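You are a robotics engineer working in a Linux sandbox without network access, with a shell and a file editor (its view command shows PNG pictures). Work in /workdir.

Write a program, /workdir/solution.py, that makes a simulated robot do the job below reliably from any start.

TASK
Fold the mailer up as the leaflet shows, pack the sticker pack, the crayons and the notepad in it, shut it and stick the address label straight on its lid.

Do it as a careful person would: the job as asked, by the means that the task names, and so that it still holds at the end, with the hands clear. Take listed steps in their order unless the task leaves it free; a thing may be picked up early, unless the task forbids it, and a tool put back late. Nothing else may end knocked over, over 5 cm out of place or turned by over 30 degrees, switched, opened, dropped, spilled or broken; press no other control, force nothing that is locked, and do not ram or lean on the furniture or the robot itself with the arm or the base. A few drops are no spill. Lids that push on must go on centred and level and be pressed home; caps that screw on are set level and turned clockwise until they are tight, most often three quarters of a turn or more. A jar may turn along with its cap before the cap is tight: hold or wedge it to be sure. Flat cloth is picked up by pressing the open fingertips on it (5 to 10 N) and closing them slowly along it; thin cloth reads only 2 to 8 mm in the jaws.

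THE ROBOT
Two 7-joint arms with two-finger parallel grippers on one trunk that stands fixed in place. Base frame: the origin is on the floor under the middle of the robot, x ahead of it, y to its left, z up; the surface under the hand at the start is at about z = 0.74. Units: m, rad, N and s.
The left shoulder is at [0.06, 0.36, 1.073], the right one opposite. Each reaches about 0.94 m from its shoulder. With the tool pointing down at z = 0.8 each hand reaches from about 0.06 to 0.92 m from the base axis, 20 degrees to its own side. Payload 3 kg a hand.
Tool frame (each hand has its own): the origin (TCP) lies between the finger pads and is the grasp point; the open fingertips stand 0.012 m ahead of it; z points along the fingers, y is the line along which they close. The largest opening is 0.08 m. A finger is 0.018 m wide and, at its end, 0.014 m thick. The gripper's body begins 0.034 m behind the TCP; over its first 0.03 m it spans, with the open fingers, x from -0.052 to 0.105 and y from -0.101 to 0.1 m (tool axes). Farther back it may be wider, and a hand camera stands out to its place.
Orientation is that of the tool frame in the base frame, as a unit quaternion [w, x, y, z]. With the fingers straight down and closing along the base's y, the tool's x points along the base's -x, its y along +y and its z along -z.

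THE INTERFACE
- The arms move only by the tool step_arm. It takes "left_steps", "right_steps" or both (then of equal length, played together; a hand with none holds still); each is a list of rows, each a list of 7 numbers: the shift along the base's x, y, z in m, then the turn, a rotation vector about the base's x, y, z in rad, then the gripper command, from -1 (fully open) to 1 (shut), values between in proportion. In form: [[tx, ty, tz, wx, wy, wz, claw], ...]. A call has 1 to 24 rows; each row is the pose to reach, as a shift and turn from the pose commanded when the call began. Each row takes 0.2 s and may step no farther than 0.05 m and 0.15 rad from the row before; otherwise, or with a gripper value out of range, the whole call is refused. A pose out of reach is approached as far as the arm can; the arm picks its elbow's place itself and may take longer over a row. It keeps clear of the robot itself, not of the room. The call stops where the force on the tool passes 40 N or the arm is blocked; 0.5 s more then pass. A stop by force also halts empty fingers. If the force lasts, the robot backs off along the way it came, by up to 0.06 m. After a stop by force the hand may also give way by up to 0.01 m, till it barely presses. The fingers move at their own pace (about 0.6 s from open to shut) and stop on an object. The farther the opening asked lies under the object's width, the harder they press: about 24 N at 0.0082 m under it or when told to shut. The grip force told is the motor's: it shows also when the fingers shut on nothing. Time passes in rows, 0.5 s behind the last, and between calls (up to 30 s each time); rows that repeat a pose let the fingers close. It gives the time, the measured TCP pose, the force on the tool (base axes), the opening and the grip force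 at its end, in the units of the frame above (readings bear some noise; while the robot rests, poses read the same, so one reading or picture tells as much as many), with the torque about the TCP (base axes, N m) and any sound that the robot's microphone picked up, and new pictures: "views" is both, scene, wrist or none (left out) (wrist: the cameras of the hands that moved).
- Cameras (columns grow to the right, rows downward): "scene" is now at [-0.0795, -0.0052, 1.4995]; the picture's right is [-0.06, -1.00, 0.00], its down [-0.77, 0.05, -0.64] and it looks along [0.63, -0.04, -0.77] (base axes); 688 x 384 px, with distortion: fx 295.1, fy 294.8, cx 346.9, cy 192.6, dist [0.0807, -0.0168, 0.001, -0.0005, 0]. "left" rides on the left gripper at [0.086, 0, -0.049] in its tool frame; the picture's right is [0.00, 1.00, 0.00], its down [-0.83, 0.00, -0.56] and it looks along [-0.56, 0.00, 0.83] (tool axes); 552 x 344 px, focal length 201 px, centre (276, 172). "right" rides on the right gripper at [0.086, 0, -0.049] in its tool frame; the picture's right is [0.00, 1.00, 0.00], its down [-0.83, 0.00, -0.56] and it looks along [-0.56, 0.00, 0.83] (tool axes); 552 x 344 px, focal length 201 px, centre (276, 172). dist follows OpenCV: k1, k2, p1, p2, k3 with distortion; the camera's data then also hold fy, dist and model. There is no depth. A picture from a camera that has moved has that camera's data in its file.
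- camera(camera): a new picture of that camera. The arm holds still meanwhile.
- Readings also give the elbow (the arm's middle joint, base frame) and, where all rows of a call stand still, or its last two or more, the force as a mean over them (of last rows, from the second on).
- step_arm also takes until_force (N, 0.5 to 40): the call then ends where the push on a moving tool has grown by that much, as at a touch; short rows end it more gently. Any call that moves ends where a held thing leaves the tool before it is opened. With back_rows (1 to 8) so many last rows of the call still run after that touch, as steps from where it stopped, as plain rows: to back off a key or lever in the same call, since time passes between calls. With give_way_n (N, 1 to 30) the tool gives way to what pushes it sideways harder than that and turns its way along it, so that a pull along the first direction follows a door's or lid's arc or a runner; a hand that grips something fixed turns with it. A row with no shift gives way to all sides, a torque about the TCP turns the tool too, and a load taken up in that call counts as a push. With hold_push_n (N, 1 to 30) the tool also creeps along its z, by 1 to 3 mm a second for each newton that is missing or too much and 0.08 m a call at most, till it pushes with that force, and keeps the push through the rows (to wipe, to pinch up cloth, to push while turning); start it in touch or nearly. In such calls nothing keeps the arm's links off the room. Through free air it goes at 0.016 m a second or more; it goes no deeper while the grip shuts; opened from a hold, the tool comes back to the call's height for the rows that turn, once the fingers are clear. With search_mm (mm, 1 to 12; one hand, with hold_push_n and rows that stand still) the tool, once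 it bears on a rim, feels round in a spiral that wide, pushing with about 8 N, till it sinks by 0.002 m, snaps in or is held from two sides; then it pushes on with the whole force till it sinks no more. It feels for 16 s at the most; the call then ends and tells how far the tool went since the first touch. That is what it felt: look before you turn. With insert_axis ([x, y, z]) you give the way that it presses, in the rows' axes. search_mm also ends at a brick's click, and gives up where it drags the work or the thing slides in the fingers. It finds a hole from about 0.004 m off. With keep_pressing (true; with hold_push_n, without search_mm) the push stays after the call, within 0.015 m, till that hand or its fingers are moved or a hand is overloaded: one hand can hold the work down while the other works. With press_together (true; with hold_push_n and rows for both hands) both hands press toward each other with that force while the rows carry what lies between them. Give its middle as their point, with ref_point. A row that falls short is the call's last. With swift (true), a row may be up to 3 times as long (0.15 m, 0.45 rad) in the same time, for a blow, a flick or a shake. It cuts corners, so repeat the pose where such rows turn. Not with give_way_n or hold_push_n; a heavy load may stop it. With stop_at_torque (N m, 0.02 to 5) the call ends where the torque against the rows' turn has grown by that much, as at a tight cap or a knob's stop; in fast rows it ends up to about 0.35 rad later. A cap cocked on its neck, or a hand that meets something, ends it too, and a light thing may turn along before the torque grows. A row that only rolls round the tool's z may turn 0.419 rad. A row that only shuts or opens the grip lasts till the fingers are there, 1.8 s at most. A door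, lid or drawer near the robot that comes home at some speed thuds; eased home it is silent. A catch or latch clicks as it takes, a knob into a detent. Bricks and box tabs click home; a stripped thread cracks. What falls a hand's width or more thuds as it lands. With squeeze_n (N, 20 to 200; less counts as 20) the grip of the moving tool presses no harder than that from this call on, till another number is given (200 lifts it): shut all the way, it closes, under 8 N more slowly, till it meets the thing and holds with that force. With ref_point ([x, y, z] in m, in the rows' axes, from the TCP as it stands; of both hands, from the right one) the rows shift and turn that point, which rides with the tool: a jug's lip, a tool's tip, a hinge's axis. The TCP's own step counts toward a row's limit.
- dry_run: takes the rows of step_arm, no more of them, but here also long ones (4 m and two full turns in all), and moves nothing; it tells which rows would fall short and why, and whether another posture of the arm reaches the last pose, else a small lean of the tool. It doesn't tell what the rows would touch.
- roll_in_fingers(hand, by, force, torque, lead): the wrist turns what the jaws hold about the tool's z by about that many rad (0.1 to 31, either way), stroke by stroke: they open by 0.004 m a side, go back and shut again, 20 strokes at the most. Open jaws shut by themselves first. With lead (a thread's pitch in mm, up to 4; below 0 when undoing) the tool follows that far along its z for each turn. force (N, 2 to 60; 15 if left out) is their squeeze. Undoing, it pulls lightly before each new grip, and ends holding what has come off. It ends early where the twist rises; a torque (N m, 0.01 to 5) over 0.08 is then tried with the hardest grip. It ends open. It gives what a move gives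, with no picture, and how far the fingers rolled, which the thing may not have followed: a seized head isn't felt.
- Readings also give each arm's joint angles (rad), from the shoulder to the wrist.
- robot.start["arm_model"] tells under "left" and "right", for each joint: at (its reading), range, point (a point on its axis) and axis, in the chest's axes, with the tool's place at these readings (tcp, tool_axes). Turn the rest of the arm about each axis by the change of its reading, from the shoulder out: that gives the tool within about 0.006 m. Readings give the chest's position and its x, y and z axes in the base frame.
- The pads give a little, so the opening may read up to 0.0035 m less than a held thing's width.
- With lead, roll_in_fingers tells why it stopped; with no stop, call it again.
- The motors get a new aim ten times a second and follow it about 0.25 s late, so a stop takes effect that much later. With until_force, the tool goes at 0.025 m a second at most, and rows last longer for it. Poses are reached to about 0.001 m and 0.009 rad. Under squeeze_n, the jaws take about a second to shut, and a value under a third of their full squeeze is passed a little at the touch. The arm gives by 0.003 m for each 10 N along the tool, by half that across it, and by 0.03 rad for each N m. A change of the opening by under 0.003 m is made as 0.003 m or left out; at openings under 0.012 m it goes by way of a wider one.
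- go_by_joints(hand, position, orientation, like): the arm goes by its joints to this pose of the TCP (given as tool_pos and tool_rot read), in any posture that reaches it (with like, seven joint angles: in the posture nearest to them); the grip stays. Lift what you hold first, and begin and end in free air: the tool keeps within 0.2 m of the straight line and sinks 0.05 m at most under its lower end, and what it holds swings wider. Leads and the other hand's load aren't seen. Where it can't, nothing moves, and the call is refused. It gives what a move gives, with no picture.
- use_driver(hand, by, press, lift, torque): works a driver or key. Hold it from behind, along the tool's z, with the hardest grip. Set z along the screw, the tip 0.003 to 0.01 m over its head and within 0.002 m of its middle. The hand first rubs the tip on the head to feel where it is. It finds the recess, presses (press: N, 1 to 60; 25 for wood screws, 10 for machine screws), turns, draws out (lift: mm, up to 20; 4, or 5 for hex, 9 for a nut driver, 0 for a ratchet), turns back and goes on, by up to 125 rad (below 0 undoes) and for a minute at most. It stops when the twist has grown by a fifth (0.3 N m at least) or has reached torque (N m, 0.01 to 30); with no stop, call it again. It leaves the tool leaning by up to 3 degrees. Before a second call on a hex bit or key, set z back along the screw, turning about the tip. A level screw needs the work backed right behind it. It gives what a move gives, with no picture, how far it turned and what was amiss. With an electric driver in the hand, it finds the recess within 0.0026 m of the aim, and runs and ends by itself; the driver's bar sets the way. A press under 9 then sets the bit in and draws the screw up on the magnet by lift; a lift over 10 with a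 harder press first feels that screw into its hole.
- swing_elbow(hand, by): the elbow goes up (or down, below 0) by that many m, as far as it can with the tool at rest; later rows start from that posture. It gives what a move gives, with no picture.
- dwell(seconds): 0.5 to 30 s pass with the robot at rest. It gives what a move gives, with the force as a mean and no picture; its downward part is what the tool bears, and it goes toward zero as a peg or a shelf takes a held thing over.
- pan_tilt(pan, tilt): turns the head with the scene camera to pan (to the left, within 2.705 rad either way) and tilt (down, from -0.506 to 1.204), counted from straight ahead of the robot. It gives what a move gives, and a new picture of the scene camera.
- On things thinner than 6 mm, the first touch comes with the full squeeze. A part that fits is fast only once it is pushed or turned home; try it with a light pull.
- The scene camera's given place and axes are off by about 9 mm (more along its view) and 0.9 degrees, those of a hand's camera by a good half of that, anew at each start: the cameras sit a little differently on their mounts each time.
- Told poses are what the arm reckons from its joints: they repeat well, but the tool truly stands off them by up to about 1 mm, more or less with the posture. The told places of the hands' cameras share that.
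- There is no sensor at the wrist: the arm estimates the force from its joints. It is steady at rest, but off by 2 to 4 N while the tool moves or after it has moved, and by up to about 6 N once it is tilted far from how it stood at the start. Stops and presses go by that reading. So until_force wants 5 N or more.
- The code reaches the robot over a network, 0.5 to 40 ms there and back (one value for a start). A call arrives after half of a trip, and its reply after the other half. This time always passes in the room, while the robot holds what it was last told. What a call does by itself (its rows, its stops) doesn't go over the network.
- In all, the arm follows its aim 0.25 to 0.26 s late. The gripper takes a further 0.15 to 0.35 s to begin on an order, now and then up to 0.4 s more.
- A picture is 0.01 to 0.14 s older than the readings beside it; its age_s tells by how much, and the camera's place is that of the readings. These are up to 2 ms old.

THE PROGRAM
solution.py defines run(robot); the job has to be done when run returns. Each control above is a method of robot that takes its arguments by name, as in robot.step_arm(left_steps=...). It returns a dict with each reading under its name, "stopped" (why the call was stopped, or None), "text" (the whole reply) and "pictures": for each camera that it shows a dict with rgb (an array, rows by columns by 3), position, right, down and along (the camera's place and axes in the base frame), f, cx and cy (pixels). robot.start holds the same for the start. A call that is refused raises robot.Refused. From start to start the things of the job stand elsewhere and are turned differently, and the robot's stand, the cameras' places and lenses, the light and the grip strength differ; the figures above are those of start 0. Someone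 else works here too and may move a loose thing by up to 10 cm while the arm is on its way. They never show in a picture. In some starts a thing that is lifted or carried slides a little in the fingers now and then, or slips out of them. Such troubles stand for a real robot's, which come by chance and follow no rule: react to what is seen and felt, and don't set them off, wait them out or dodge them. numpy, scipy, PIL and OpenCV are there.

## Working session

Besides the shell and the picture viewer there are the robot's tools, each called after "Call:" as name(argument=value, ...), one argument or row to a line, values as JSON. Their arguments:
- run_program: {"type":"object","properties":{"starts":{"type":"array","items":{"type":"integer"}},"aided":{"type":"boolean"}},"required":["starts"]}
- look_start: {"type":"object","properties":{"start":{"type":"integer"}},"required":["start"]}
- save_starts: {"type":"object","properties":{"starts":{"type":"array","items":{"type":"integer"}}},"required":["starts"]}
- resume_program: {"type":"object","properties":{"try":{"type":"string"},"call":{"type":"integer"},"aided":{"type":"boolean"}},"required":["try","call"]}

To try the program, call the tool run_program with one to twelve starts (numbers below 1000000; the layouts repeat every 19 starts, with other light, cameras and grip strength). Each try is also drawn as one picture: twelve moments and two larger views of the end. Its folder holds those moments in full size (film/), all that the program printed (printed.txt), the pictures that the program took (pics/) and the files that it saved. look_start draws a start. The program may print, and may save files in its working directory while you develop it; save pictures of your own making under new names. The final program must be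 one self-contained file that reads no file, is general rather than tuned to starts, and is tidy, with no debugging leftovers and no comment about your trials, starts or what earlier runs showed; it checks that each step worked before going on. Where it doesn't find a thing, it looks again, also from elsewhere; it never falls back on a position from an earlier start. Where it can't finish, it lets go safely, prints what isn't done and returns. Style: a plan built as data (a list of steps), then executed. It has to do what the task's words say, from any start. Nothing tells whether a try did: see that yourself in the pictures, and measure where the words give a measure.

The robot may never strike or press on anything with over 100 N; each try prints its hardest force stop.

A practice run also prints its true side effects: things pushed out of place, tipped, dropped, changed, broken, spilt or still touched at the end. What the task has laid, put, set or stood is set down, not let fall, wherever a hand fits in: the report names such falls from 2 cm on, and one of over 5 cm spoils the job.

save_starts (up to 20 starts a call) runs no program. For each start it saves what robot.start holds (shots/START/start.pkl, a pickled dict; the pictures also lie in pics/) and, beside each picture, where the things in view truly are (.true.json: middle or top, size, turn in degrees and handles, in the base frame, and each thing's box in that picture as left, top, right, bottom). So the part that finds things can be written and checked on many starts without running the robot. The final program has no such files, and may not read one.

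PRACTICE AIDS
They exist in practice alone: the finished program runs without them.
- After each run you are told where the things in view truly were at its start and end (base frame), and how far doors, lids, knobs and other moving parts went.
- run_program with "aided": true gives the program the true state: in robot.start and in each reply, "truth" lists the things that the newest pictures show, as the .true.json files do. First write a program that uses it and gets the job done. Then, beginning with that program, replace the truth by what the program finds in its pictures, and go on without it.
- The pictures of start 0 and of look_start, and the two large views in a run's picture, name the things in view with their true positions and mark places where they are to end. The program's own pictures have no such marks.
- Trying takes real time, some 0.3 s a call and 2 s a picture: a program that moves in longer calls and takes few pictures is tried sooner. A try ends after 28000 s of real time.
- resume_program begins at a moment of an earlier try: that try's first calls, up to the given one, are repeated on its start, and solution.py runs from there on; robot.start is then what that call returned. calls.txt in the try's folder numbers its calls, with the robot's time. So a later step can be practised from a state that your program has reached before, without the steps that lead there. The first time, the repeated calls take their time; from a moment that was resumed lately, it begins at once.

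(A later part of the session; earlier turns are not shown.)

```bash
cd /workdir && wc -l src/*.py && cat src/d_bench.py
```

```text
  280 src/a_core.py
   95 src/b_model.py
  305 src/c_eyes.py
  321 src/d_bench.py
  504 src/e_job.py
   82 src/f_plan.py
 1587 total


# ---------------------------------------------------------------- looking about and moving the mailer

INWARD, AHEAD, OUTWARD, BEHIND = 180.0, 90.0, 0.0, 270.0     # bearings in a hand's own frame
CAMERAS = ("scene", *HANDS)
ELBOWS_UP = (0.08, -0.32, 0.0, 2.79, 0.0, 0.67, 0.08)
HOLD_POSTURE = (0.8, 0.2, -0.1, 2.7, 1.0, 0.5, -1.9)
LOOKOUTS = ((0.40, 0.34), (0.52, 0.42), (0.42, 0.47), (0.60, 0.33))     # x and sideways distance, m
TRAY_FLOOR = TABLE + 0.004
FEEDER_TOP = TABLE + 0.075
OVERHANG = 29.0             # mm of the front wall that stick out over the table's edge
GOOD_FIT = 0.62             # share of the mailer's outline that has to match the views

# The room that a step needs round the mailer, as (X from, X to, Y from, Y to, what it passes above), in mm.
# X runs out to the side of the hand that does the step.
BOX = [(-102, 102, -62, 62, LOW), (-140, 140, 40, 110, OVER_TRAY), (-90, 90, 110, 135, OVER_FEEDER)]
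FLAPS = [(-222, 222, -60, 60, LOW), (-150, 150, -115, 115, LOW)]
SLIDE_ROOM = [(190, 260, 0, 55, OVER_TRAY), (100, 170, 100, 140, OVER_TRAY)]
BLANK = FLAPS + [(-136, 136, 140, 210, LOW), (-83, 83, 210, 283, LOW)]


class Bench:
    """What is known of the table and of the mailer on it, and the ways to shift the mailer."""

    def __init__(self, robot):
        self.robot, self.arms = robot, Arms(robot)
        self.mounts = {camera: np.zeros(6) for camera in CAMERAS}
        self.gains = {}
        self.mailer = Frame((0.5, 0.0, TABLE), -90)     # the frame of the mailer's base
        self.bends = {}                                 # degrees that each crease is bent
        self.unsure = set()                             # creases that were bent since the last check
        self.edge = self.room = self.label = None
        self.items = {}
        self.holder, self.lean = None, 0.0              # the hand that pinches the front wall
        self.loads = {}                                 # for each hand, what it carries and the pose where it took that
        self.attempt = 0

    # -- looking

    def look(self, *cameras):
        views = []
        for camera in cameras:
            picture = self.robot.camera(camera=camera)["pictures"][camera]
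            if camera not in self.gains:
                self.gains[camera] = white_balance(picture)
            views.append(View(camera, picture, self.mounts[camera], self.gains[camera]))
        return views

    def expect(self, bends):
        """Notes the bends that a move is about to leave in the card."""
        self.bends.update(bends)
        self.unsure.update(name for name in bends if not name.endswith(("wall top", "inner wall")))

    def forget_lost_items(self):
        """The label is too thin to be felt between the fingers, but an item that is gone shows in the opening."""
        self.loads = {hand: (name, pose) for hand, (name, pose) in self.loads.items()
                      if name not in ITEMS or self.arms.opening(hand) > ITEMS[name].size[0] - 6}

    def free_hands(self):
        return [hand for hand in HANDS if hand != self.holder]

    def parked(self, hand, mailer=None, shift=0.0):
        """A pose clear of the mailer from which the hand's camera sees it."""
        x, y, _ = (mailer or self.mailer).origin
        y = min(y - 0.33, -0.3) if hand == "right" else np.clip(y + 0.33, 0.27, 0.43)
        frame = Frame((np.clip(x - 0.05, 0.42, 0.48), y, TABLE), -90, SIDE[hand])
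        return frame.pose((0, -shift, 200 + shift), attitude(-50), self.arms.aim[hand].gap if hand in self.loads else WIDEST)

    def aside(self, hand, pose, outward, up=0.0):
        return shifted(pose, self.mailer.of(hand).axes @ (outward, 0, up))

    def park(self, shift=0.0):
        self.retire({hand: self.parked(hand, shift=shift) for hand in self.free_hands()})

    def retire(self, poses):
        """Takes hands that are clear of everything to these poses, with the elbows up and the wrists unwound."""
        arms = self.arms
        away = [hand for hand, pose in poses.items() if np.linalg.norm(arms.aim[hand].place - pose.place) > 0.06]
        for hand in list(filter(arms.wound_up, away)):
            arms.take_posture(hand, ELBOWS_UP, shifted(poses[hand], (0, -50 * SIDE[hand], 50)))
            away.remove(hand)
        arms.move({hand: [pose] for hand, pose in poses.items()}, rest=1)
        for hand in filter(arms.wound_up, away):
            arms.take_posture(hand, ELBOWS_UP)

    def lookout(self, hand, number):
        x, aside = LOOKOUTS[number % len(LOOKOUTS)]
        aside = max(aside, 0.3 - SIDE[hand] * self.mailer.origin[1] * bool(self.bends))
        return Frame((x, 0, TABLE), -90, SIDE[hand]).pose((1000 * aside, 0, 240), attitude(BEHIND), WIDEST)

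    def seek(self, hand, what, find, views=()):
        """Finds a thing in the views at hand, else in new ones from other places."""
        for number in range(len(LOOKOUTS) + 1):
            if number:
                self.arms.go(hand, self.lookout(hand, number - 1), rest=1)
                views = self.look(hand, "scene")
            found = next(filter(None, map(find, views)), None)
            if found:
                return found
        raise Trouble(f"the {what} is nowhere to be seen")

    def seek_item(self, name, views=()):
        self.items[name] = self.seek("left", name, lambda view: find_item(view, ITEMS[name], TRAY_FLOOR, 5.0), views)

    def seek_label(self, views=()):
        plane = Frame((0.58, -0.38, FEEDER_TOP), -90)
        x, y, angle = self.seek("right", "label", lambda view: find_label(view, plane, 300, 135), views)
        self.label = Frame(plane.world((x, y, 0)), plane.yaw + angle)

    def survey(self):
        """Finds everything on the table. Seen from three sides, the flat blank also shows how the cameras sit."""
        arms = self.arms
        self.retire({hand: self.lookout(hand, self.attempt) for hand in HANDS})
        self.robot.pan_tilt(pan=0.0, tilt=0.92)
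        views = self.look(*CAMERAS)
        guesses = [search_mailer(views, Frame((0.5, 0.0, TABLE), yaw), {}, 240, 30) for yaw in range(0, 360, 60)]
        fits = [fit_mailer(views, guess, {}, mounts=self.mounts, reaches=(14, 10, 6, 3)) for guess in guesses]
        self.mailer = max(fits, key=lambda fit: fit[2])[0]
        square = Frame(self.mailer.origin, -90)
        for at, camera in (((140, -70, 240), -60), ((140, 30, 180), 10)):
            arms.move({hand: [square.of(hand).pose(at, attitude(camera), WIDEST)] for hand in HANDS}, rest=2)
            views += self.look(*HANDS)
        self.mailer, _, share = fit_mailer(views, self.mailer, {}, mounts=self.mounts, reaches=(14, 10, 6, 3, 2, 2))
        self.edge = find_table_edge(views[:-2], self.mailer.origin[1])     # the last two views graze the edge
        if share < 0.8 or self.edge is None:
            raise Trouble("the blank and the table's edge are not clearly seen")
        for name in ITEMS:
            self.seek_item(name, [view for view in views if view.camera == "left"])
        self.seek_label([view for view in views if view.camera == "right"])
        self.room = Room(views, self.edge, np.mean([item.origin for item in self.items.values()], axis=0), self.label.origin)

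    def locate(self, *gauged):
        """Parks the free hands and finds the mailer, its lid's bends and those of the `gauged` creases."""
        close_up = []
        if "tuck flap" in gauged:       # from afar a half-open lid is seen edge on
            self.arms.go("left", self.mailer.of("left").pose((150, -10, 230), attitude(OUTWARD, 20, OUTWARD), WIDEST), rest=1)
            close_up = self.look("left")
        for shift in (0, 50, 100):
            self.park(shift)
            views = close_up + self.look("scene", *self.free_hands())
            for reach in (0, 140):
                frame = search_mailer(views, self.mailer, self.bends, reach, 40) if reach else self.mailer
                frame, bends, share = self._match(views, frame, gauged)
                if share > GOOD_FIT:
                    self.mailer, self.bends = frame, bends
                    return
        raise Trouble("the mailer is not clearly seen")

    def may_rock(self):
        """While the back wall is low, a raised front wall lets the mailer rest on its base or on its lid."""
        return bool("front wall" in self.bends and self.bends["back wall"] < 45)

    def _match(self, views, frame, gauged):
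        bends = dict(self.bends)
        gauged = ["base"] * self.may_rock() + [name for name in PANELS if name in gauged and name != "base"]
        loose = sorted({*gauged, "back wall", "lid"}) if bends else []
        for _ in range(2):
            for name in gauged:
                bends.update(gauge_bend(views, frame, bends, name))
            before = frame
            frame, bends, share = fit_mailer(views, frame, bends, loose)
            if share > GOOD_FIT and np.linalg.norm(before.local(frame.origin)) < 4:
                break
        return frame, bends, share

    def approach(self, routes, **options):
        """Takes the hands near the mailer and makes sure that it has not been moved meanwhile."""
        self.arms.move(routes, **options)
        if np.median([stray_share(view, self.mailer, self.bends) for view in self.look("scene", *self.free_hands())]) > 0.045:
            raise Trouble("the mailer is no longer where it was")

    # -- choosing where the mailer is to stand

    @staticmethod
    def spots(places, hand, points):
        """For each place (x, y, yaw) of the mailer, where points (X, Y) of a hand's frame lie on the table."""
        spots = np.array([SIDE[hand] * x + 1j * y for x, y in points]) / 1000
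        spots = places[:, :1] + 1j * places[:, 1:2] + np.exp(1j * np.radians(places[:, 2:])) * spots
        return np.stack([spots.real, spots.imag], -1)

    def place(self):
        return np.array([[*self.mailer.origin[:2], self.mailer.yaw]])

    def clearance(self, places, needs, hand="right"):
        """For each place of the mailer, the mm that are left round the room it needs."""
        gaps = [np.full(len(places), np.inf)]
        for x0, x1, y0, y1, level in needs:
            border = [(x, y) for x in span(x0, x1, 20) for y in span(y0, y1, 20) if x in (x0, x1) or y in (y0, y1)]
            gaps.append(self.room.gap(self.spots(places, hand, border), level).min(1))
        return np.min(gaps, axis=0)

    def from_shoulder(self, places, hand, point):
        """For each place of the mailer, the mm from a hand's shoulder to a point (X, Y) of its frame."""
        return 1000 * np.linalg.norm(self.spots(places, hand, [point])[:, 0] - self.arms.chains[hand].points[1, :2], axis=1)

    def cramp(self, places, hand):
        """For each place of the mailer, the mm by which that hand's wrist would come too near its shoulder."""
        return np.maximum(320 - self.from_shoulder(places, hand, (190, -110)), 280 - self.from_shoulder(places, hand, (300, 0))).clip(0)

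    def drawback(self, places, liked, needs, hand="right"):
        """For each place of the mailer, how much speaks against it: its distance from the `liked` one and any lack of room."""
        return (((places - liked) / (0.018, 0.036, 5.0)) ** 2).sum(1) - 4 * np.minimum(self.clearance(places, needs, hand), 22)

    def way_to_work(self, needs, hand, body, hands=HANDS, crowding=lambda places: 0):
        """The frames through which the mailer gets to a place with room for a step, its `body` grazing nothing on the way."""
        grid = np.stack(np.meshgrid(span(max(0.36, self.edge + 0.075), 0.58, 0.01), span(-0.26, 0.16, 0.01), span(-115, -65, 5)), -1)
        places, shape = grid.reshape(-1, 3), grid.shape[:3]
        toll = np.maximum(12 - self.clearance(places, body, hand), 0) ** 2 / 20 + self.cramp(places, self.holder) ** 2 / 200
        strides = np.linalg.norm(np.mgrid[-1:2, -1:2, -1:2], axis=0) / 10
        cost = np.full(shape, np.inf)
        cost.flat[np.linalg.norm(wrap(places - self.place()) / (0.01, 0.01, 5), axis=1).argmin()] = 0
        for _ in range(sum(shape)):
            cost = np.minimum(cost, grey_erosion(cost, structure=-strides, mode="nearest") + toll.reshape(shape))
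        drawback = cost.ravel() + self.drawback(places, (0.47, 0.0, -90), body + needs, hand) + crowding(places)
        drawback += sum(self.cramp(places, each) ** 2 for each in hands) / 12
        drawback[SIDE[hand] * (places[:, 2] + 90) < -11] = np.inf       # that hand would have to lean on its shoulder
        cell, way, cost = np.array(np.unravel_index(drawback.argmin(), shape)), [], np.pad(cost, 1, constant_values=np.inf)
        while not way or cost[tuple(cell + 1)] > 0:
            x, y, yaw = grid[tuple(cell)]
            way.insert(0, Frame((x, y, TABLE), yaw))
            cell = cell - 1 + np.unravel_index((cost[tuple(slice(k, k + 3) for k in cell)] + np.where(strides, strides, np.inf)).argmin(), (3, 3, 3))
        return way

    def best_place(self, xs, ys, yaw, liked, needs, body=(), crowding=lambda places: 0):
        """The frame near `liked` that has room for a step, and for the blank's `body` on the straight way there."""
        places = np.stack(np.meshgrid(xs, ys, yaw), -1).reshape(-1, 3)
        here = np.array([*self.mailer.origin[:2], yaw + wrap(self.mailer.yaw - yaw)])
        on_way = np.min([self.clearance(here + (places - here) * share, body) for share in (0.25, 0.5, 0.75)], axis=0)
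        x, y, _ = places[np.argmin(self.drawback(places, (*liked, yaw), [*body, *needs]) - 4 * np.minimum(on_way, 8) + crowding(places))]
        return Frame((x, y, TABLE), yaw)

    # -- sliding the flat blank

    def bring_to_edge(self, needs, crowding):
        """Slides the blank till its front wall sticks out squarely over the table's edge."""
        x, ys = self.edge + (117 - OVERHANG) / 1000, span(-0.26, 0.16, 0.01)
        goal = self.best_place([x], ys, -90, (x, -0.04), needs, crowding=crowding)
        for _ in range(12):
            across, ahead, _ = goal.local(self.mailer.origin)
            angle = wrap(goal.yaw - self.mailer.yaw)
            if abs(across) < 14 and abs(ahead) < 4 and abs(angle) < 3:
                return
            stop = goal
            if abs(angle) > 45:
                yaw = self.mailer.yaw + angle / np.ceil(abs(angle) / 45)
                stop = self.best_place(span(x - 0.02, x + 0.15, 0.01), ys, yaw, goal.origin[:2], [], BLANK)
            self.slide(stop)
            self.locate()
        raise Trouble("the blank does not follow the fingers")

    def slide(self, goal):
        """One stroke of both hands, pressed on the blank. It is longer by what the arms give and the fingers slip."""
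        arms, start = self.arms, self.mailer
        angle, shift = wrap(goal.yaw - start.yaw), goal.origin - start.origin
        angle = 1.35 * angle + np.clip(angle, -1, 1)
        shift *= 1.08 + 0.004 / max(np.linalg.norm(shift), 0.004)
        askew = wrap(start.yaw + angle / 2 + 90)
        askew -= np.clip(askew, *np.clip(30 - abs(angle) / 2, 0, 20) * np.array([-1, 1]))
        places = self.place() + np.outer((0, 0.5, 1), (*shift[:2], angle)) - (0, 0, askew)
        apart = {"left": 130, "right": 120 if self.clearance(places, SLIDE_ROOM).min() > 3 else 62}
        def fingers(hand, share, height):
            blank = Frame(start.origin + shift * share, start.yaw + angle * share)
            frame = Frame(blank.world((0, 15, 0)), blank.yaw - askew, SIDE[hand])
            axes = attitude(OUTWARD, 15, 40 - SIDE[hand] * wrap(frame.yaw + 90))        # never leaning toward the shoulder
            return frame.pose((apart[hand], 0, height + np.abs(axes[2, :2]) @ (9, 14)), axes)
        self.approach({hand: [fingers(hand, 0, 120)] for hand in HANDS})
        arms.move({hand: [fingers(hand, 0, 7)] for hand in HANDS})
        arms.move({hand: [fingers(hand, 0, -1)] for hand in HANDS}, pace=TOUCH)
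        arms.move({hand: [fingers(hand, share, -1) for share in span(0, 1, 0.125)] for hand in HANDS}, pace=6, swing=0.05, may_stop=True)
        arms.move({hand: [raised(arms.aim[hand], 90)] for hand in HANDS})

    # -- holding the mailer by its front wall

    def wall_grip(self, hand, frame=None, lift=0.0, gap=0.0):
        """The pose of a hand that pinches the front wall, with the mailer standing at `frame`."""
        at = (80 - self.lean / 5, -59, 46 + lift + self.lean / 15)
        return (frame or self.mailer).of(hand).pose(at, attitude(OUTWARD, self.lean, OUTWARD), gap, (0, 0, 0))

    def take_hold(self, hand, lean):
        if (self.holder, self.lean) == (hand, lean):
            return
        arms = self.arms
        if self.holder:
            self.let_go()
            self.locate()
        self.lean = lean
        around = self.wall_grip(hand, gap=56)
        before = shifted(around, -18 * self.mailer.axes[:, 1])
        arms.go(hand, self.parked(hand, shift=50))
        arms.take_posture(hand, HOLD_POSTURE, raised(shifted(before, self.mailer.of(hand).axes @ (35, -25, 0)), 80))
        self.approach({hand: [raised(before, 50)]})
        arms.go(hand, before, around, pace=25)
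        self.holder = hand
        if not 1.0 < arms.grip(hand, 0) < 8.0:
            raise Trouble("the front wall is not between the fingers")
        self.bends["front wall"] = 90

    def carry(self, way):
        """Draws the mailer over the table through these frames and holds it down at the last."""
        hand, other, goal = self.holder, OTHER[self.holder], way[-1]
        if np.linalg.norm(self.mailer.local(goal.origin)) > 12 or abs(wrap(goal.yaw - self.mailer.yaw)) > 3:
            self.arms.move({hand: [self.wall_grip(hand, frame, 2) for frame in (self.mailer, *way)],
                            other: [self.parked(other, frame) for frame in (self.mailer, *way)]}, pace=14, swing=0.05)
            self.mailer = goal
        self.arms.go(hand, self.wall_grip(hand, lift=-3 - self.lean / 12), pace=2)
        if self.arms.opening(hand) < 1.0:
            raise Trouble("the front wall has slipped out of the fingers")
        self.locate()

    def let_go(self):
        hand, arms, ahead = self.holder, self.arms, self.mailer.axes[:, 1]
        self.holder = None
        arms.grip(hand, 56)
        before = shifted(arms.aim[hand], -18 * ahead)
        arms.go(hand, before, raised(before, 55), raised(shifted(before, self.mailer.of(hand).axes @ (35, -25, 0)), 80))

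    def press(self, hand, pose, newtons):
        """Sets the fingers down on the card at `pose` and leans on it."""
        self.arms.go(hand, raised(pose, 5))
        self.arms.go(hand, raised(pose, -GIVE * newtons), pace=TOUCH)
```

```bash
cd /workdir && cat tmp/all.sh && cat tmp/t.py && cat build.sh
```

```text
cd /workdir; (python3 tmp/t.py 0 1 2 3 4 5 6 7 8 > tmp/o_a.txt 2>&1 & python3 tmp/t.py 9 10 11 12 13 14 15 16 17 18 > tmp/o_b.txt 2>&1; wait); cat tmp/o_a.txt tmp/o_b.txt
DRY=1
exec(open('offline.py').read())
import time
for s in map(int,sys.argv[1:]):
    d=Dry(s); t0=time.time()
    def g(_f=d.fake.go_by_joints,d=d,**k):
        t=d.fake.tag; d.fake.tag=t+'>J'; r=_f(**k); d.fake.tag=t; return r
    d.fake.go_by_joints=g
    try: d.play(PLAN)
    except Trouble as t: print('TROUBLE',d.fake.tag,t)
    print('==',s,f'edge {d.edge} sim {d.fake.t:.0f}s real {time.time()-t0:.0f}s',' | '.join(d.places))
    for k,v in list(d.fake.worst.items()):
        if k[0].endswith('>J') and k[1] in('mailer','room','arms','table'): d.fake.worst[k]=(v[0]-20,v[1]); continue
        if 'finger/tray' in v[1] or ('cap/m tuck' in v[1] and v[0]>-10) or (k[1]=='mailer' and (v[0]>-2 or k[0] in ('3','13','14','15'))) or (k[1]=='room' and 'finger/feeder' in v[1] and k[0]=='16'): del d.fake.worst[k]
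    print('\n'.join('   '+l for l in d.fake.report(dict(reach=-1,arms=-3,table=4,room=4,mailer=0,elbow=110))))
#!/bin/bash
# build.sh                      -> final program
# build.sh 'python args' [state.pkl] -> practice build: practise(robot, args)
cd /workdir; cat src/[a-f]_*.py > solution.py
if [ -n "$1" ]; then
  python3 - "$1" "$2" <<'PY'
import sys,re,base64
src=open('solution.py').read()
h=open('harness.py').read()
# let the plan's steps dispatch to the logging subclass
src=src.replace("return lambda job: method(job, *arguments)","return lambda job: getattr(job, method.__name__)(*arguments)").replace(", Job.locate)",", call(Job.locate))")
st=repr(base64.b64encode(open(sys.argv[2],'rb').read()).decode()) if sys.argv[2] else 'None'
extra=open('probe.py').read() if 'plan=' in sys.argv[1] else ''
open('solution.py','w').write(src+h+extra+f"\nSTATE={st}\ndef run(robot):\n    practise(robot,state=STATE,{sys.argv[1]})\n")
if sys.argv[2]:
    import pickle,zlib; print('resume at call',pickle.loads(zlib.decompress(open(sys.argv[2],'rb').read()))['n'])
PY
fi
python3 -m py_compile solution.py && wc -l solution.py
```

```bash
cd /workdir && cat src/e_job.py src/f_plan.py | head -330
```

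```text
# ---------------------------------------------------------------- the job

SET_TIME = 25.0             # s that a crease is held over-bent, so that it stays folded
LABEL_POSTURE = (-0.7, 0.3, 0.3, 2.6, 1.7, 0.95, -0.7)
LID_TOP = 59.5              # mm above the table
LABEL_DROOP = 46.0          # degrees that the label slopes down from the fingers
LABEL_ASIDE = 17.0          # mm that the leaflet shows the label right of the lid's middle
SHELF_ROOM = [(-302, -60, 222, 288, OVER_TRAY), (-178, -122, 222, 275, LOW)]
LID_ROOM = [(60, 284, 228, 298, OVER_TRAY), (158, 245, 225, 297, LOW), (120, 185, 145, 200, OVER_TRAY),
            (-335, -135, -25, 25, OVER_TRAY), (-225, -155, -105, 105, OVER_TRAY)]
HOLD_ROOM = [(-145, -75, -168, 50, OVER_TRAY), (-228, -160, -85, -35, LOW)]
EARS_ROOM = [(200, 268, -30, 100, LOW), (150, 305, -120, 100, OVER_TRAY), (100, 180, 100, 168, OVER_TRAY), (180, 290, 100, 170, OVER_FEEDER)]
SIDE_ROOM = [(100, 222, -60, 60, LOW), (200, 308, -75, -5, LOW), (200, 348, -78, 0, OVER_TRAY), (180, 240, -165, -78, OVER_TRAY),
             (40, 330, 60, 195, OVER_FEEDER)]
SHUT_ROOM = [(-300, 300, -85, -30, OVER_TRAY), (-110, 20, 110, 235, OVER_FEEDER), (40, 160, -170, -60, OVER_TRAY)]


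class Job(Bench):
    """The steps of the job, and the checks on them."""

    def require(self, bends):
        """Looks at the mailer and makes sure that these creases are bent at least so far."""
        self.locate(*bends)
        for name, least in bends.items():
            if self.bends[name] < least:
                raise Trouble(f"the {name} stands at only {self.bends[name]:.0f} degrees")
        self.unsure.clear()

    # -- the back wall

    def lid_shelf(self, angle, aside=0.0):
        """The pose of the open left hand whose lower finger carries the tuck flap, with the back wall bent by `angle`."""
        at = np.array([58 + aside, 59, -20]) + 205 * turn((1, 0, 0), angle)[:, 1]
        return self.mailer.of("left").pose(at, attitude(BEHIND, 48, OUTWARD), WIDEST, (0, -WIDEST / 2, FINGERTIP))

    def lid_pusher(self, hand, angle, aside=0.0, slack=0.0):
        """The pose of a finger behind the lid, with the back wall bent by `angle`."""
        radius = np.interp(angle, [90, 135], [200, 120])
        axes = attitude(BEHIND, np.interp(angle, [90, 135], [42, 22]), np.interp(angle, [80, 125], [0, 90]))
        _, along, normal = turn((1, 0, 0), angle).T
        at = np.array([np.interp(angle, [80, 115], [58, 32]) + aside, 59, 1.5]) + radius * along - (1.5 + slack) * normal
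        return self.mailer.of(hand).pose(at, axes, point=leading_corner(axes, normal))

    def lid_room(self, places, hand):
        """For each place of the mailer, the mm to spare if that hand is to push the lid up."""
        return np.minimum(self.clearance(places, LID_ROOM, hand), self.from_shoulder(places, OTHER[hand], (260, 0)) - 300)

    def make_room_for_walls(self):
        def crowding(places):
            room = np.max([self.lid_room(places, hand) for hand in HANDS], axis=0)
            return self.cramp(places, "left") ** 2 / 60 - 4 * np.minimum(room, 22)
        self.bring_to_edge(BLANK + SHELF_ROOM, crowding)

    def start_back_wall(self):
        """Tips the blank over the table's edge, gets a finger under the lid and bends it up far enough to reach under later."""
        self.make_room_for_walls()
        arms, shelf = self.arms, self.lid_shelf
        tipper, on_base = (self.mailer.pose(at, attitude(BEHIND)) for at in ((-25, -113, 0), (0, -25, CARD)))
        self.approach({"right": [raised(on_base, 140), raised(tipper, 90)], "left": [raised(shelf(17, 38), 70)]})
        arms.move({"right": [raised(tipper, 9)], "left": [shelf(17, 38)]})
        arms.go("right", raised(tipper, -4), pace=3, rest=2)
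        arms.go("left", shelf(17), pace=12)
        arms.go("right", raised(tipper, 20), pace=5)
        arms.go("right", raised(on_base, 40))
        self.press("right", on_base, 15)
        arms.go("left", *map(shelf, span(17, 60, 8)), pace=20, rest=2)
        self.expect({"back wall": 22})
        arms.go("left", *map(shelf, span(60, 21, 8)), shelf(21, 100), pace=20)
        arms.move({"left": [raised(shelf(21, 100), 90)], "right": [raised(on_base, 120)]})

    def raise_back_wall(self):
        arms, rest = self.arms, max(self.bends["back wall"], 20)
        hand = max(("right", "left"), key=lambda hand: min(self.lid_room(self.place(), hand)[0], 20))
        helper, pusher = OTHER[hand], partial(self.lid_pusher, hand)
        lean = 24 * (helper == "right")     # upright so near its shoulder, that wrist would be in the lid's way
        holder = self.mailer.of(helper).pose((188, 0, CARD), attitude(OUTWARD, lean, OUTWARD), 70, (9 * (lean > 0), 0, FINGERTIP))
        self.approach({helper: [raised(holder, 120)]})
        self.press(helper, holder, 16)
        beside = pusher(rest, 47, 24)
        arms.go(hand, raised(beside, 110), beside)
        arms.go(hand, pusher(rest, 0, 24), pace=12)
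        self.expect({"base": 0, "back wall": 84, "lid": 9})
        arms.go(hand, *map(pusher, span(rest, 154, 6)), pace=20)
        arms.wait(SET_TIME)
        arms.go(hand, *map(pusher, span(154, 82, 6)), pace=25)
        arms.move({hand: [pusher(82, 120)], helper: [raised(holder, 110)]})

    # -- the front wall

    def wall_pusher(self, angle, slack=0.0):
        """The pose of a left finger under the front wall, bent by `angle`."""
        along, normal = (np.array([0, -np.cos(a), np.sin(a)]) for a in np.radians([angle, angle + 90]))
        axes = attitude(AHEAD, np.interp(angle, [0, 20], [30, 43]), BEHIND)
        at = np.array([35, -58, 1.5]) - (1.5 + slack) * normal
        at += 58 * along + 10 * axes[:, 2] if angle < 45 else 46 * along
        return self.mailer.of("left").pose(at, axes, point=leading_corner(axes, normal))

    def raise_front_wall(self):
        self.make_room_for_walls()
        arms, pusher = self.arms, self.wall_pusher
        holder = self.mailer.pose((25, 15, CARD), attitude(BEHIND, 42, AHEAD), point=(-9, 0, FINGERTIP))
        under = pusher(-1, 2)
        before = shifted(under, -12 * self.mailer.axes[:, 1])
        self.approach({"left": [raised(before, 70)], "right": [raised(holder, 100)]})
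        arms.move({"left": [before, under], "right": [raised(holder, 30)]})
        self.press("right", holder, 16)
        self.expect({"front wall": 80})
        arms.go("left", *map(pusher, span(0, 128, 10)), pace=12)
        arms.go("left", pusher(140), pace=TOUCH, may_stop=True)     # here the ears meet the side flaps
        arms.wait(SET_TIME)
        arms.go("left", *[pusher(angle, 2) for angle in span(130, 70, 10)], pace=20)
        clear = {"left": raised(pusher(70, 10), 90), "right": raised(holder, 130)}
        arms.move({hand: [pose, self.aside(hand, pose, 70, 20)] for hand, pose in clear.items()})

    # -- the ears

    def front_ear_pusher(self, hand, angle, slack=0.0):
        """The pose of a finger behind the front ear, bent by `angle`."""
        axes, normal = attitude(np.interp(angle, [40, 100], [-55, -75]), 8, -30), heading(angle + 90)
        at = (94.8, -59, 36) + np.interp(angle, [0, 60], [50, 42]) * heading(angle) - (CARD / 2 + slack) * normal
        return self.mailer.of(hand).pose(at, axes, point=leading_corner(axes, normal))

    def back_ear_pusher(self, hand, angle, slack=0.0):
        """The pose of a hand astride the back ear, bent by `angle`; it keeps in front of the lid."""
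        camera, toward, gap = (np.interp(angle, [10, 40, 55, 70, 125, 150], values) for values in
                               ([12, -3, -35, -62, -85, -88], [12, 0, -18, -38, -45, -55], [70, 48, 34, 30, 30, 4]))
        axes, normal = attitude(camera, np.interp(angle, [110, 150], [30, 24]), toward), heading(-angle - 90)
        hinge = (94.8, np.interp(angle, [60, 130], [60, 65]), np.interp(angle, [12, 40], [32, 28]))      # the back wall gives way
        at = hinge + np.interp(angle, [30, 85, 128], [46, 33, 47]) * heading(-angle) - (CARD / 2 + slack) * normal
        return self.mailer.of(hand).pose(at, axes, gap, (leading_corner(axes, normal)[0], -gap / 2, FINGERTIP))

    def fold_ears(self, hand):
        self.take_hold(OTHER[hand], lean=35)
        self.carry(self.way_to_work(EARS_ROOM, hand, FLAPS + BOX + HOLD_ROOM))
        for name, action in ((hand + " back ear", self.fold_back_ear), (hand + " front ear", self.fold_front_ear)):
            if self.bends.get(name, 0) < 70:
                self.expect({name: 84})
                action(hand)

    def fold_back_ear(self, hand):
        arms, pusher = self.arms, self.back_ear_pusher
        astride = pusher(hand, 0, 12 + 58 / np.tan(np.radians(np.clip(self.bends["back wall"], 68, 90))))
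        above = raised(astride, 62)
        arms.go(hand, self.aside(hand, above, 40), above, astride)
        arms.go(hand, *[pusher(hand, angle) for angle in span(0, 163, 12)], pace=12, rest=3, may_stop=True)
        clear = pusher(hand, 78, 10)
        arms.go(hand, *[pusher(hand, angle, 3) for angle in span(163, 85, 15)], clear, drawn_back(clear, 50), pace=20)
        arms.go(hand, shifted(arms.aim[hand], self.mailer.of(hand).axes @ (70, -20, 60)))
        self.park()

    def fold_front_ear(self, hand):
        arms, pusher = self.arms, self.front_ear_pusher
        arms.go(hand, raised(pusher(hand, 0, 14), 70), pusher(hand, 0, 14))
        arms.go(hand, *[pusher(hand, angle) for angle in span(0, 150, 15)], pace=12, rest=3)
        clear = pusher(hand, 68, 15)
        arms.go(hand, *[pusher(hand, angle, 3) for angle in span(150, 75, 15)], clear, raised(clear, 50), pace=20)

    # -- the sides

    def side_shelf(self, hand, tip, lean=42.0, gap=WIDEST, along=-42.0):
        """The pose of an open hand, leaning outward, with the outer finger's tip at `tip` (X, height)."""
        return self.mailer.of(hand).pose((tip[0], along, tip[1]), attitude(BEHIND, lean, OUTWARD), gap, (0, -gap / 2, FINGERTIP))

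    def side_pusher(self, hand, angle):
        """The pose of the outer finger just above the outer wall, bent by `angle`."""
        tip = (98.3, 0) + 58 * heading(angle)[:2] + 27 * heading(angle + 36)[:2]
        return self.side_shelf(hand, tip, *(np.interp(angle, [25, 85], v) for v in ([42, 22], [WIDEST, 55], [-30, -5])))

    def roller(self, hand, pad, height, gap):
        """The pose with the inner finger's pad at X = `pad` and its tip at that height."""
        return self.mailer.of(hand).pose((pad, -6, height), attitude(BEHIND), gap, (0, gap / 2, FINGERTIP))

    def fold_side(self, hand):
        first = self.bends.get(OTHER[hand] + " outer wall", 0) < 45
        self.take_hold(OTHER[hand], lean=35 if first else 0)
        self.carry(self.way_to_work(SIDE_ROOM, hand, BOX + (FLAPS[:1] + HOLD_ROOM if first else SIDE_ROOM[:1])))
        if self.bends.get(hand + " outer wall", 0) < 25:
            self.raise_side(hand)
        if self.bends["back wall"] < 83:
            self.square_back_wall(hand)
        self.roll_side(hand)

    def raise_side(self, hand):
        """Tips the mailer to get a finger under the side flap, and bends the outer wall up."""
        arms, helper = self.arms, OTHER[hand]
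        aside = self.side_shelf(hand, (232, 14))
        arms.go(hand, raised(aside, 60))
        arms.move({hand: [aside], helper: [self.wall_grip(helper, lift=40)]}, pace=12, rest=1)
        arms.go(hand, self.side_shelf(hand, (206, 14)), pace=8)
        arms.move({helper: [self.wall_grip(helper, lift=5)], hand: [self.side_shelf(hand, (199, 25))]}, pace=8)
        arms.go(helper, self.wall_grip(helper, lift=-3), pace=TOUCH)
        self.expect({hand + " outer wall": 40})
        arms.go(hand, *[self.side_pusher(hand, angle) for angle in span(12, 75, 8)], pace=10, rest=1)
        arms.go(hand, *[self.side_pusher(hand, angle) for angle in span(75, 28, 8)], pace=20)

    def square_back_wall(self, hand):
        """Pushes the lid from behind, so that the back wall stands as upright as its crease allows."""
        arms = self.arms
        def behind(angle, out):
            at = (out, 59 + 195 * np.cos(np.radians(angle)), 195)
            return self.mailer.of(hand).pose(at, attitude(BEHIND, 42, OUTWARD), point=(9, 14, FINGERTIP))
        back = min(68, self.bends["back wall"] - 4)
        arms.go(hand, opened(raised(arms.aim[hand], 50), 40), behind(95, 165), behind(back, 150), behind(back, 55))
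        arms.go(hand, behind(103, 55), pace=12, rest=2)
        arms.go(hand, behind(80, 55), pace=12)
        arms.go(hand, behind(80, 165))
        self.bends["back wall"] = 86

    def roll_side(self, hand):
        """Rolls the inner wall over the ears, clamps it to the outer wall and presses it till its two tabs click into their slots."""
        arms, clicks = self.arms, self.arms.clicks
        def roller(*stations, **options):
            arms.go(hand, *[self.roller(hand, *station) for station in stations], **options)
        rolling = (102, 79, 65), (84, 68, 65), (72, 58, 65), (62, 46, 65), (60, 28, 65), (62, 20, 65)
        if self.bends.get(hand + " inner wall", 0) < 20:
            roller((215, 150, 30), (210, 68, 30))
            roller((165, 78, 30), (125, 84, 30), *rolling, pace=7)
        else:       # a side that has sprung back hangs over the ears, so its outer wall has to stand up first
            shelf = partial(self.side_shelf, hand, along=-6)
            arms.go(hand, self.roller(hand, 215, 150, 30), shelf((165, 110), 25, 70), shelf((165, 42), 25, 70))
            arms.go(hand, shelf((130, 42), 25, 70), shelf((105, 45), 25, 70), shelf((105, 45), 12, 55), pace=6, swing=0.07)
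            roller((57, 43, 48), (60, 28, 46), (62, 20, 44), pace=6, swing=0.07)
        self.expect(side_bends(hand, SPRUNG))
        roller((74, 20, 28), (86, 21, 18), pace=2)
        for height in (12, 11, 10, 9):
            roller((95, 22, 0), pace=2, rest=3, may_stop=True)
            if arms.opening(hand) < 3 * CARD + 1.5:
                roller((95, height, 0), pace=2, rest=3, may_stop=True, squeeze_n=20)
                roller((95, 19, 0), pace=4, squeeze_n=200)
            roller((86, 21, 18), rest=2)
            if arms.clicks >= clicks + 2:
                roller((86, 9, 18), pace=2, rest=2, may_stop=True)
                roller((80, 24, 30), (80, 90, 30))
                break
        else:
            roller(*reversed(rolling), pace=12)
            if not self.attempt:
                raise Trouble("the tabs have not both clicked in")
        self.bends.update({hand + " front ear": 90, hand + " back ear": 90, **side_bends(hand, LATCHED)})
        roller((200, 140, 60))

    # -- packing

    def make_room_to_pack(self):
        """Stands the box where the arm passes its open lid on the way to the tray."""
        def crowding(places):
            items = np.array([item.origin[:2] for item in self.items.values()]) - places[:, None, :2]
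            left = -(items * np.stack([np.cos(np.radians(places[:, 2:])), np.sin(np.radians(places[:, 2:]))], -1)).sum(-1)
            return 1500 * np.maximum(0.28 - left.min(1), 0)
        self.take_hold("left", lean=0)
        self.carry(self.way_to_work([(-160, 160, -35, 35, OVER_TRAY)], "right", BOX, ["left"], crowding))
        self.let_go()

    @staticmethod
    def item_grip(frame, at, gap):
        return frame.pose(at, attitude(BEHIND, 10, BEHIND), gap)

    def pick_item(self, name):
        arms, item = self.arms, ITEMS[name]
        width = item.size[0]
        self.seek_item(name, self.look("left", "scene"))
        for _ in range(3):
            top = Frame(self.items[name].origin, wrap(self.items[name].yaw + 115, 180) - 115)
            arms.go("left", self.item_grip(top, (0, 0, 110), width + 14), rest=1)
            self.seek_item(name, self.look("left"))
            if np.linalg.norm(top.local(self.items[name].origin)) < 20:
                break
        top = Frame(self.items[name].origin, top.yaw + wrap(self.items[name].yaw - top.yaw, 180))
        arms.go("left", self.item_grip(top, (0, 0, 25), width + 14))
        arms.go("left", self.item_grip(top, (0, 0, -8), width + 14), pace=10)
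        if abs(arms.grip("left", width - 10) - width) > 5:
            raise Trouble(f"the {name} is not between the fingers")
        self.loads["left"] = name, arms.aim["left"]
        arms.go("left", raised(arms.aim["left"], 30), pace=15)

    def pack(self, name, x, floor):
        """Lays an item into the box at that X, on what is `floor` mm high there."""
        arms, (width, _, height) = self.arms, ITEMS[name].size
        if "left" not in self.loads:
            self.pick_item(name)
        def at(*point, gap=width - 10):
            return self.item_grip(self.mailer, point, gap)
        self.approach({"left": [at(-260, -50, 45), at(-165, -50, 45)]})
        arms.go("left", at(-160, -50, 82), at(x, -30, 82), at(x, -4, 78))
        arms.go("left", at(x, 0, 62), at(x, 2, floor + height - 7.5), pace=8)
        if abs(arms.opening("left") - width) > 5:
            raise Trouble(f"the {name} has slipped out of the fingers")
        arms.grip("left", width + 8)
        del self.loads["left"]
        arms.go("left", at(x, -5, 70, gap=width + 8), at(x, -45, 110, gap=width + 8))

    def require_packed(self, name):
        for view in self.look("left"):
            pixels = item_pixels(view, ITEMS[name])
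            if len(pixels) < 100 or (np.abs(self.mailer.local(view.at_height(pixels.mean(0), TABLE + 0.025))[:2]) > (75, 45)).any():
                raise Trouble(f"the {name} is not seen in the box")
        self.arms.go("left", self.item_grip(self.mailer, (-260, -50, 120), WIDEST))
        self.locate()

    # -- shutting

    def make_room_to_shut(self):
        if self.clearance(self.place(), SHUT_ROOM) < 12 or any(self.cramp(self.place(), hand) > 20 for hand in HANDS):
            self.take_hold("left", lean=0)
            self.carry(self.way_to_work(SHUT_ROOM, "right", BOX))
            self.let_go()
            self.locate()

    def on_panel(self, name, point, bends):
        """Where a point of the flat blank lies in the formed box with these further bends."""
        axes, shift = fold({"back wall": 90, **bends})[name]
        return axes @ np.array(point, float) + shift

    def flap_grip(self, hand, lid, flap=0.0, gap=0.0):
        """The pose of a hand that pinches the tuck flap, with the lid and the flap bent so far."""
        at = self.on_panel("tuck flap", (40, 258, CARD / 2), {"lid": lid, "tuck flap": flap})
        return self.mailer.of(hand).pose(at, attitude(OUTWARD, lid + flap, BEHIND), gap)

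    def hold_lid(self, hand):
        """Pinches the tuck flap and leans on it: the box is too light to stay where it is by itself."""
        arms, astride = self.arms, self.flap_grip(hand, self.bends["lid"], self.bends.get("tuck flap", 0), 50)
        self.approach({hand: [raised(arms.aim[hand], 70), drawn_back(astride, 50)]})
        arms.go(hand, astride, pace=20)
        if not 1.0 < arms.grip(hand, 0) < 8.0:
            raise Trouble("the tuck flap is not between the fingers")
        arms.go(hand, raised(arms.aim[hand], -2.5))

    def wing_pusher(self, hand, angle, slack=0.0):
```

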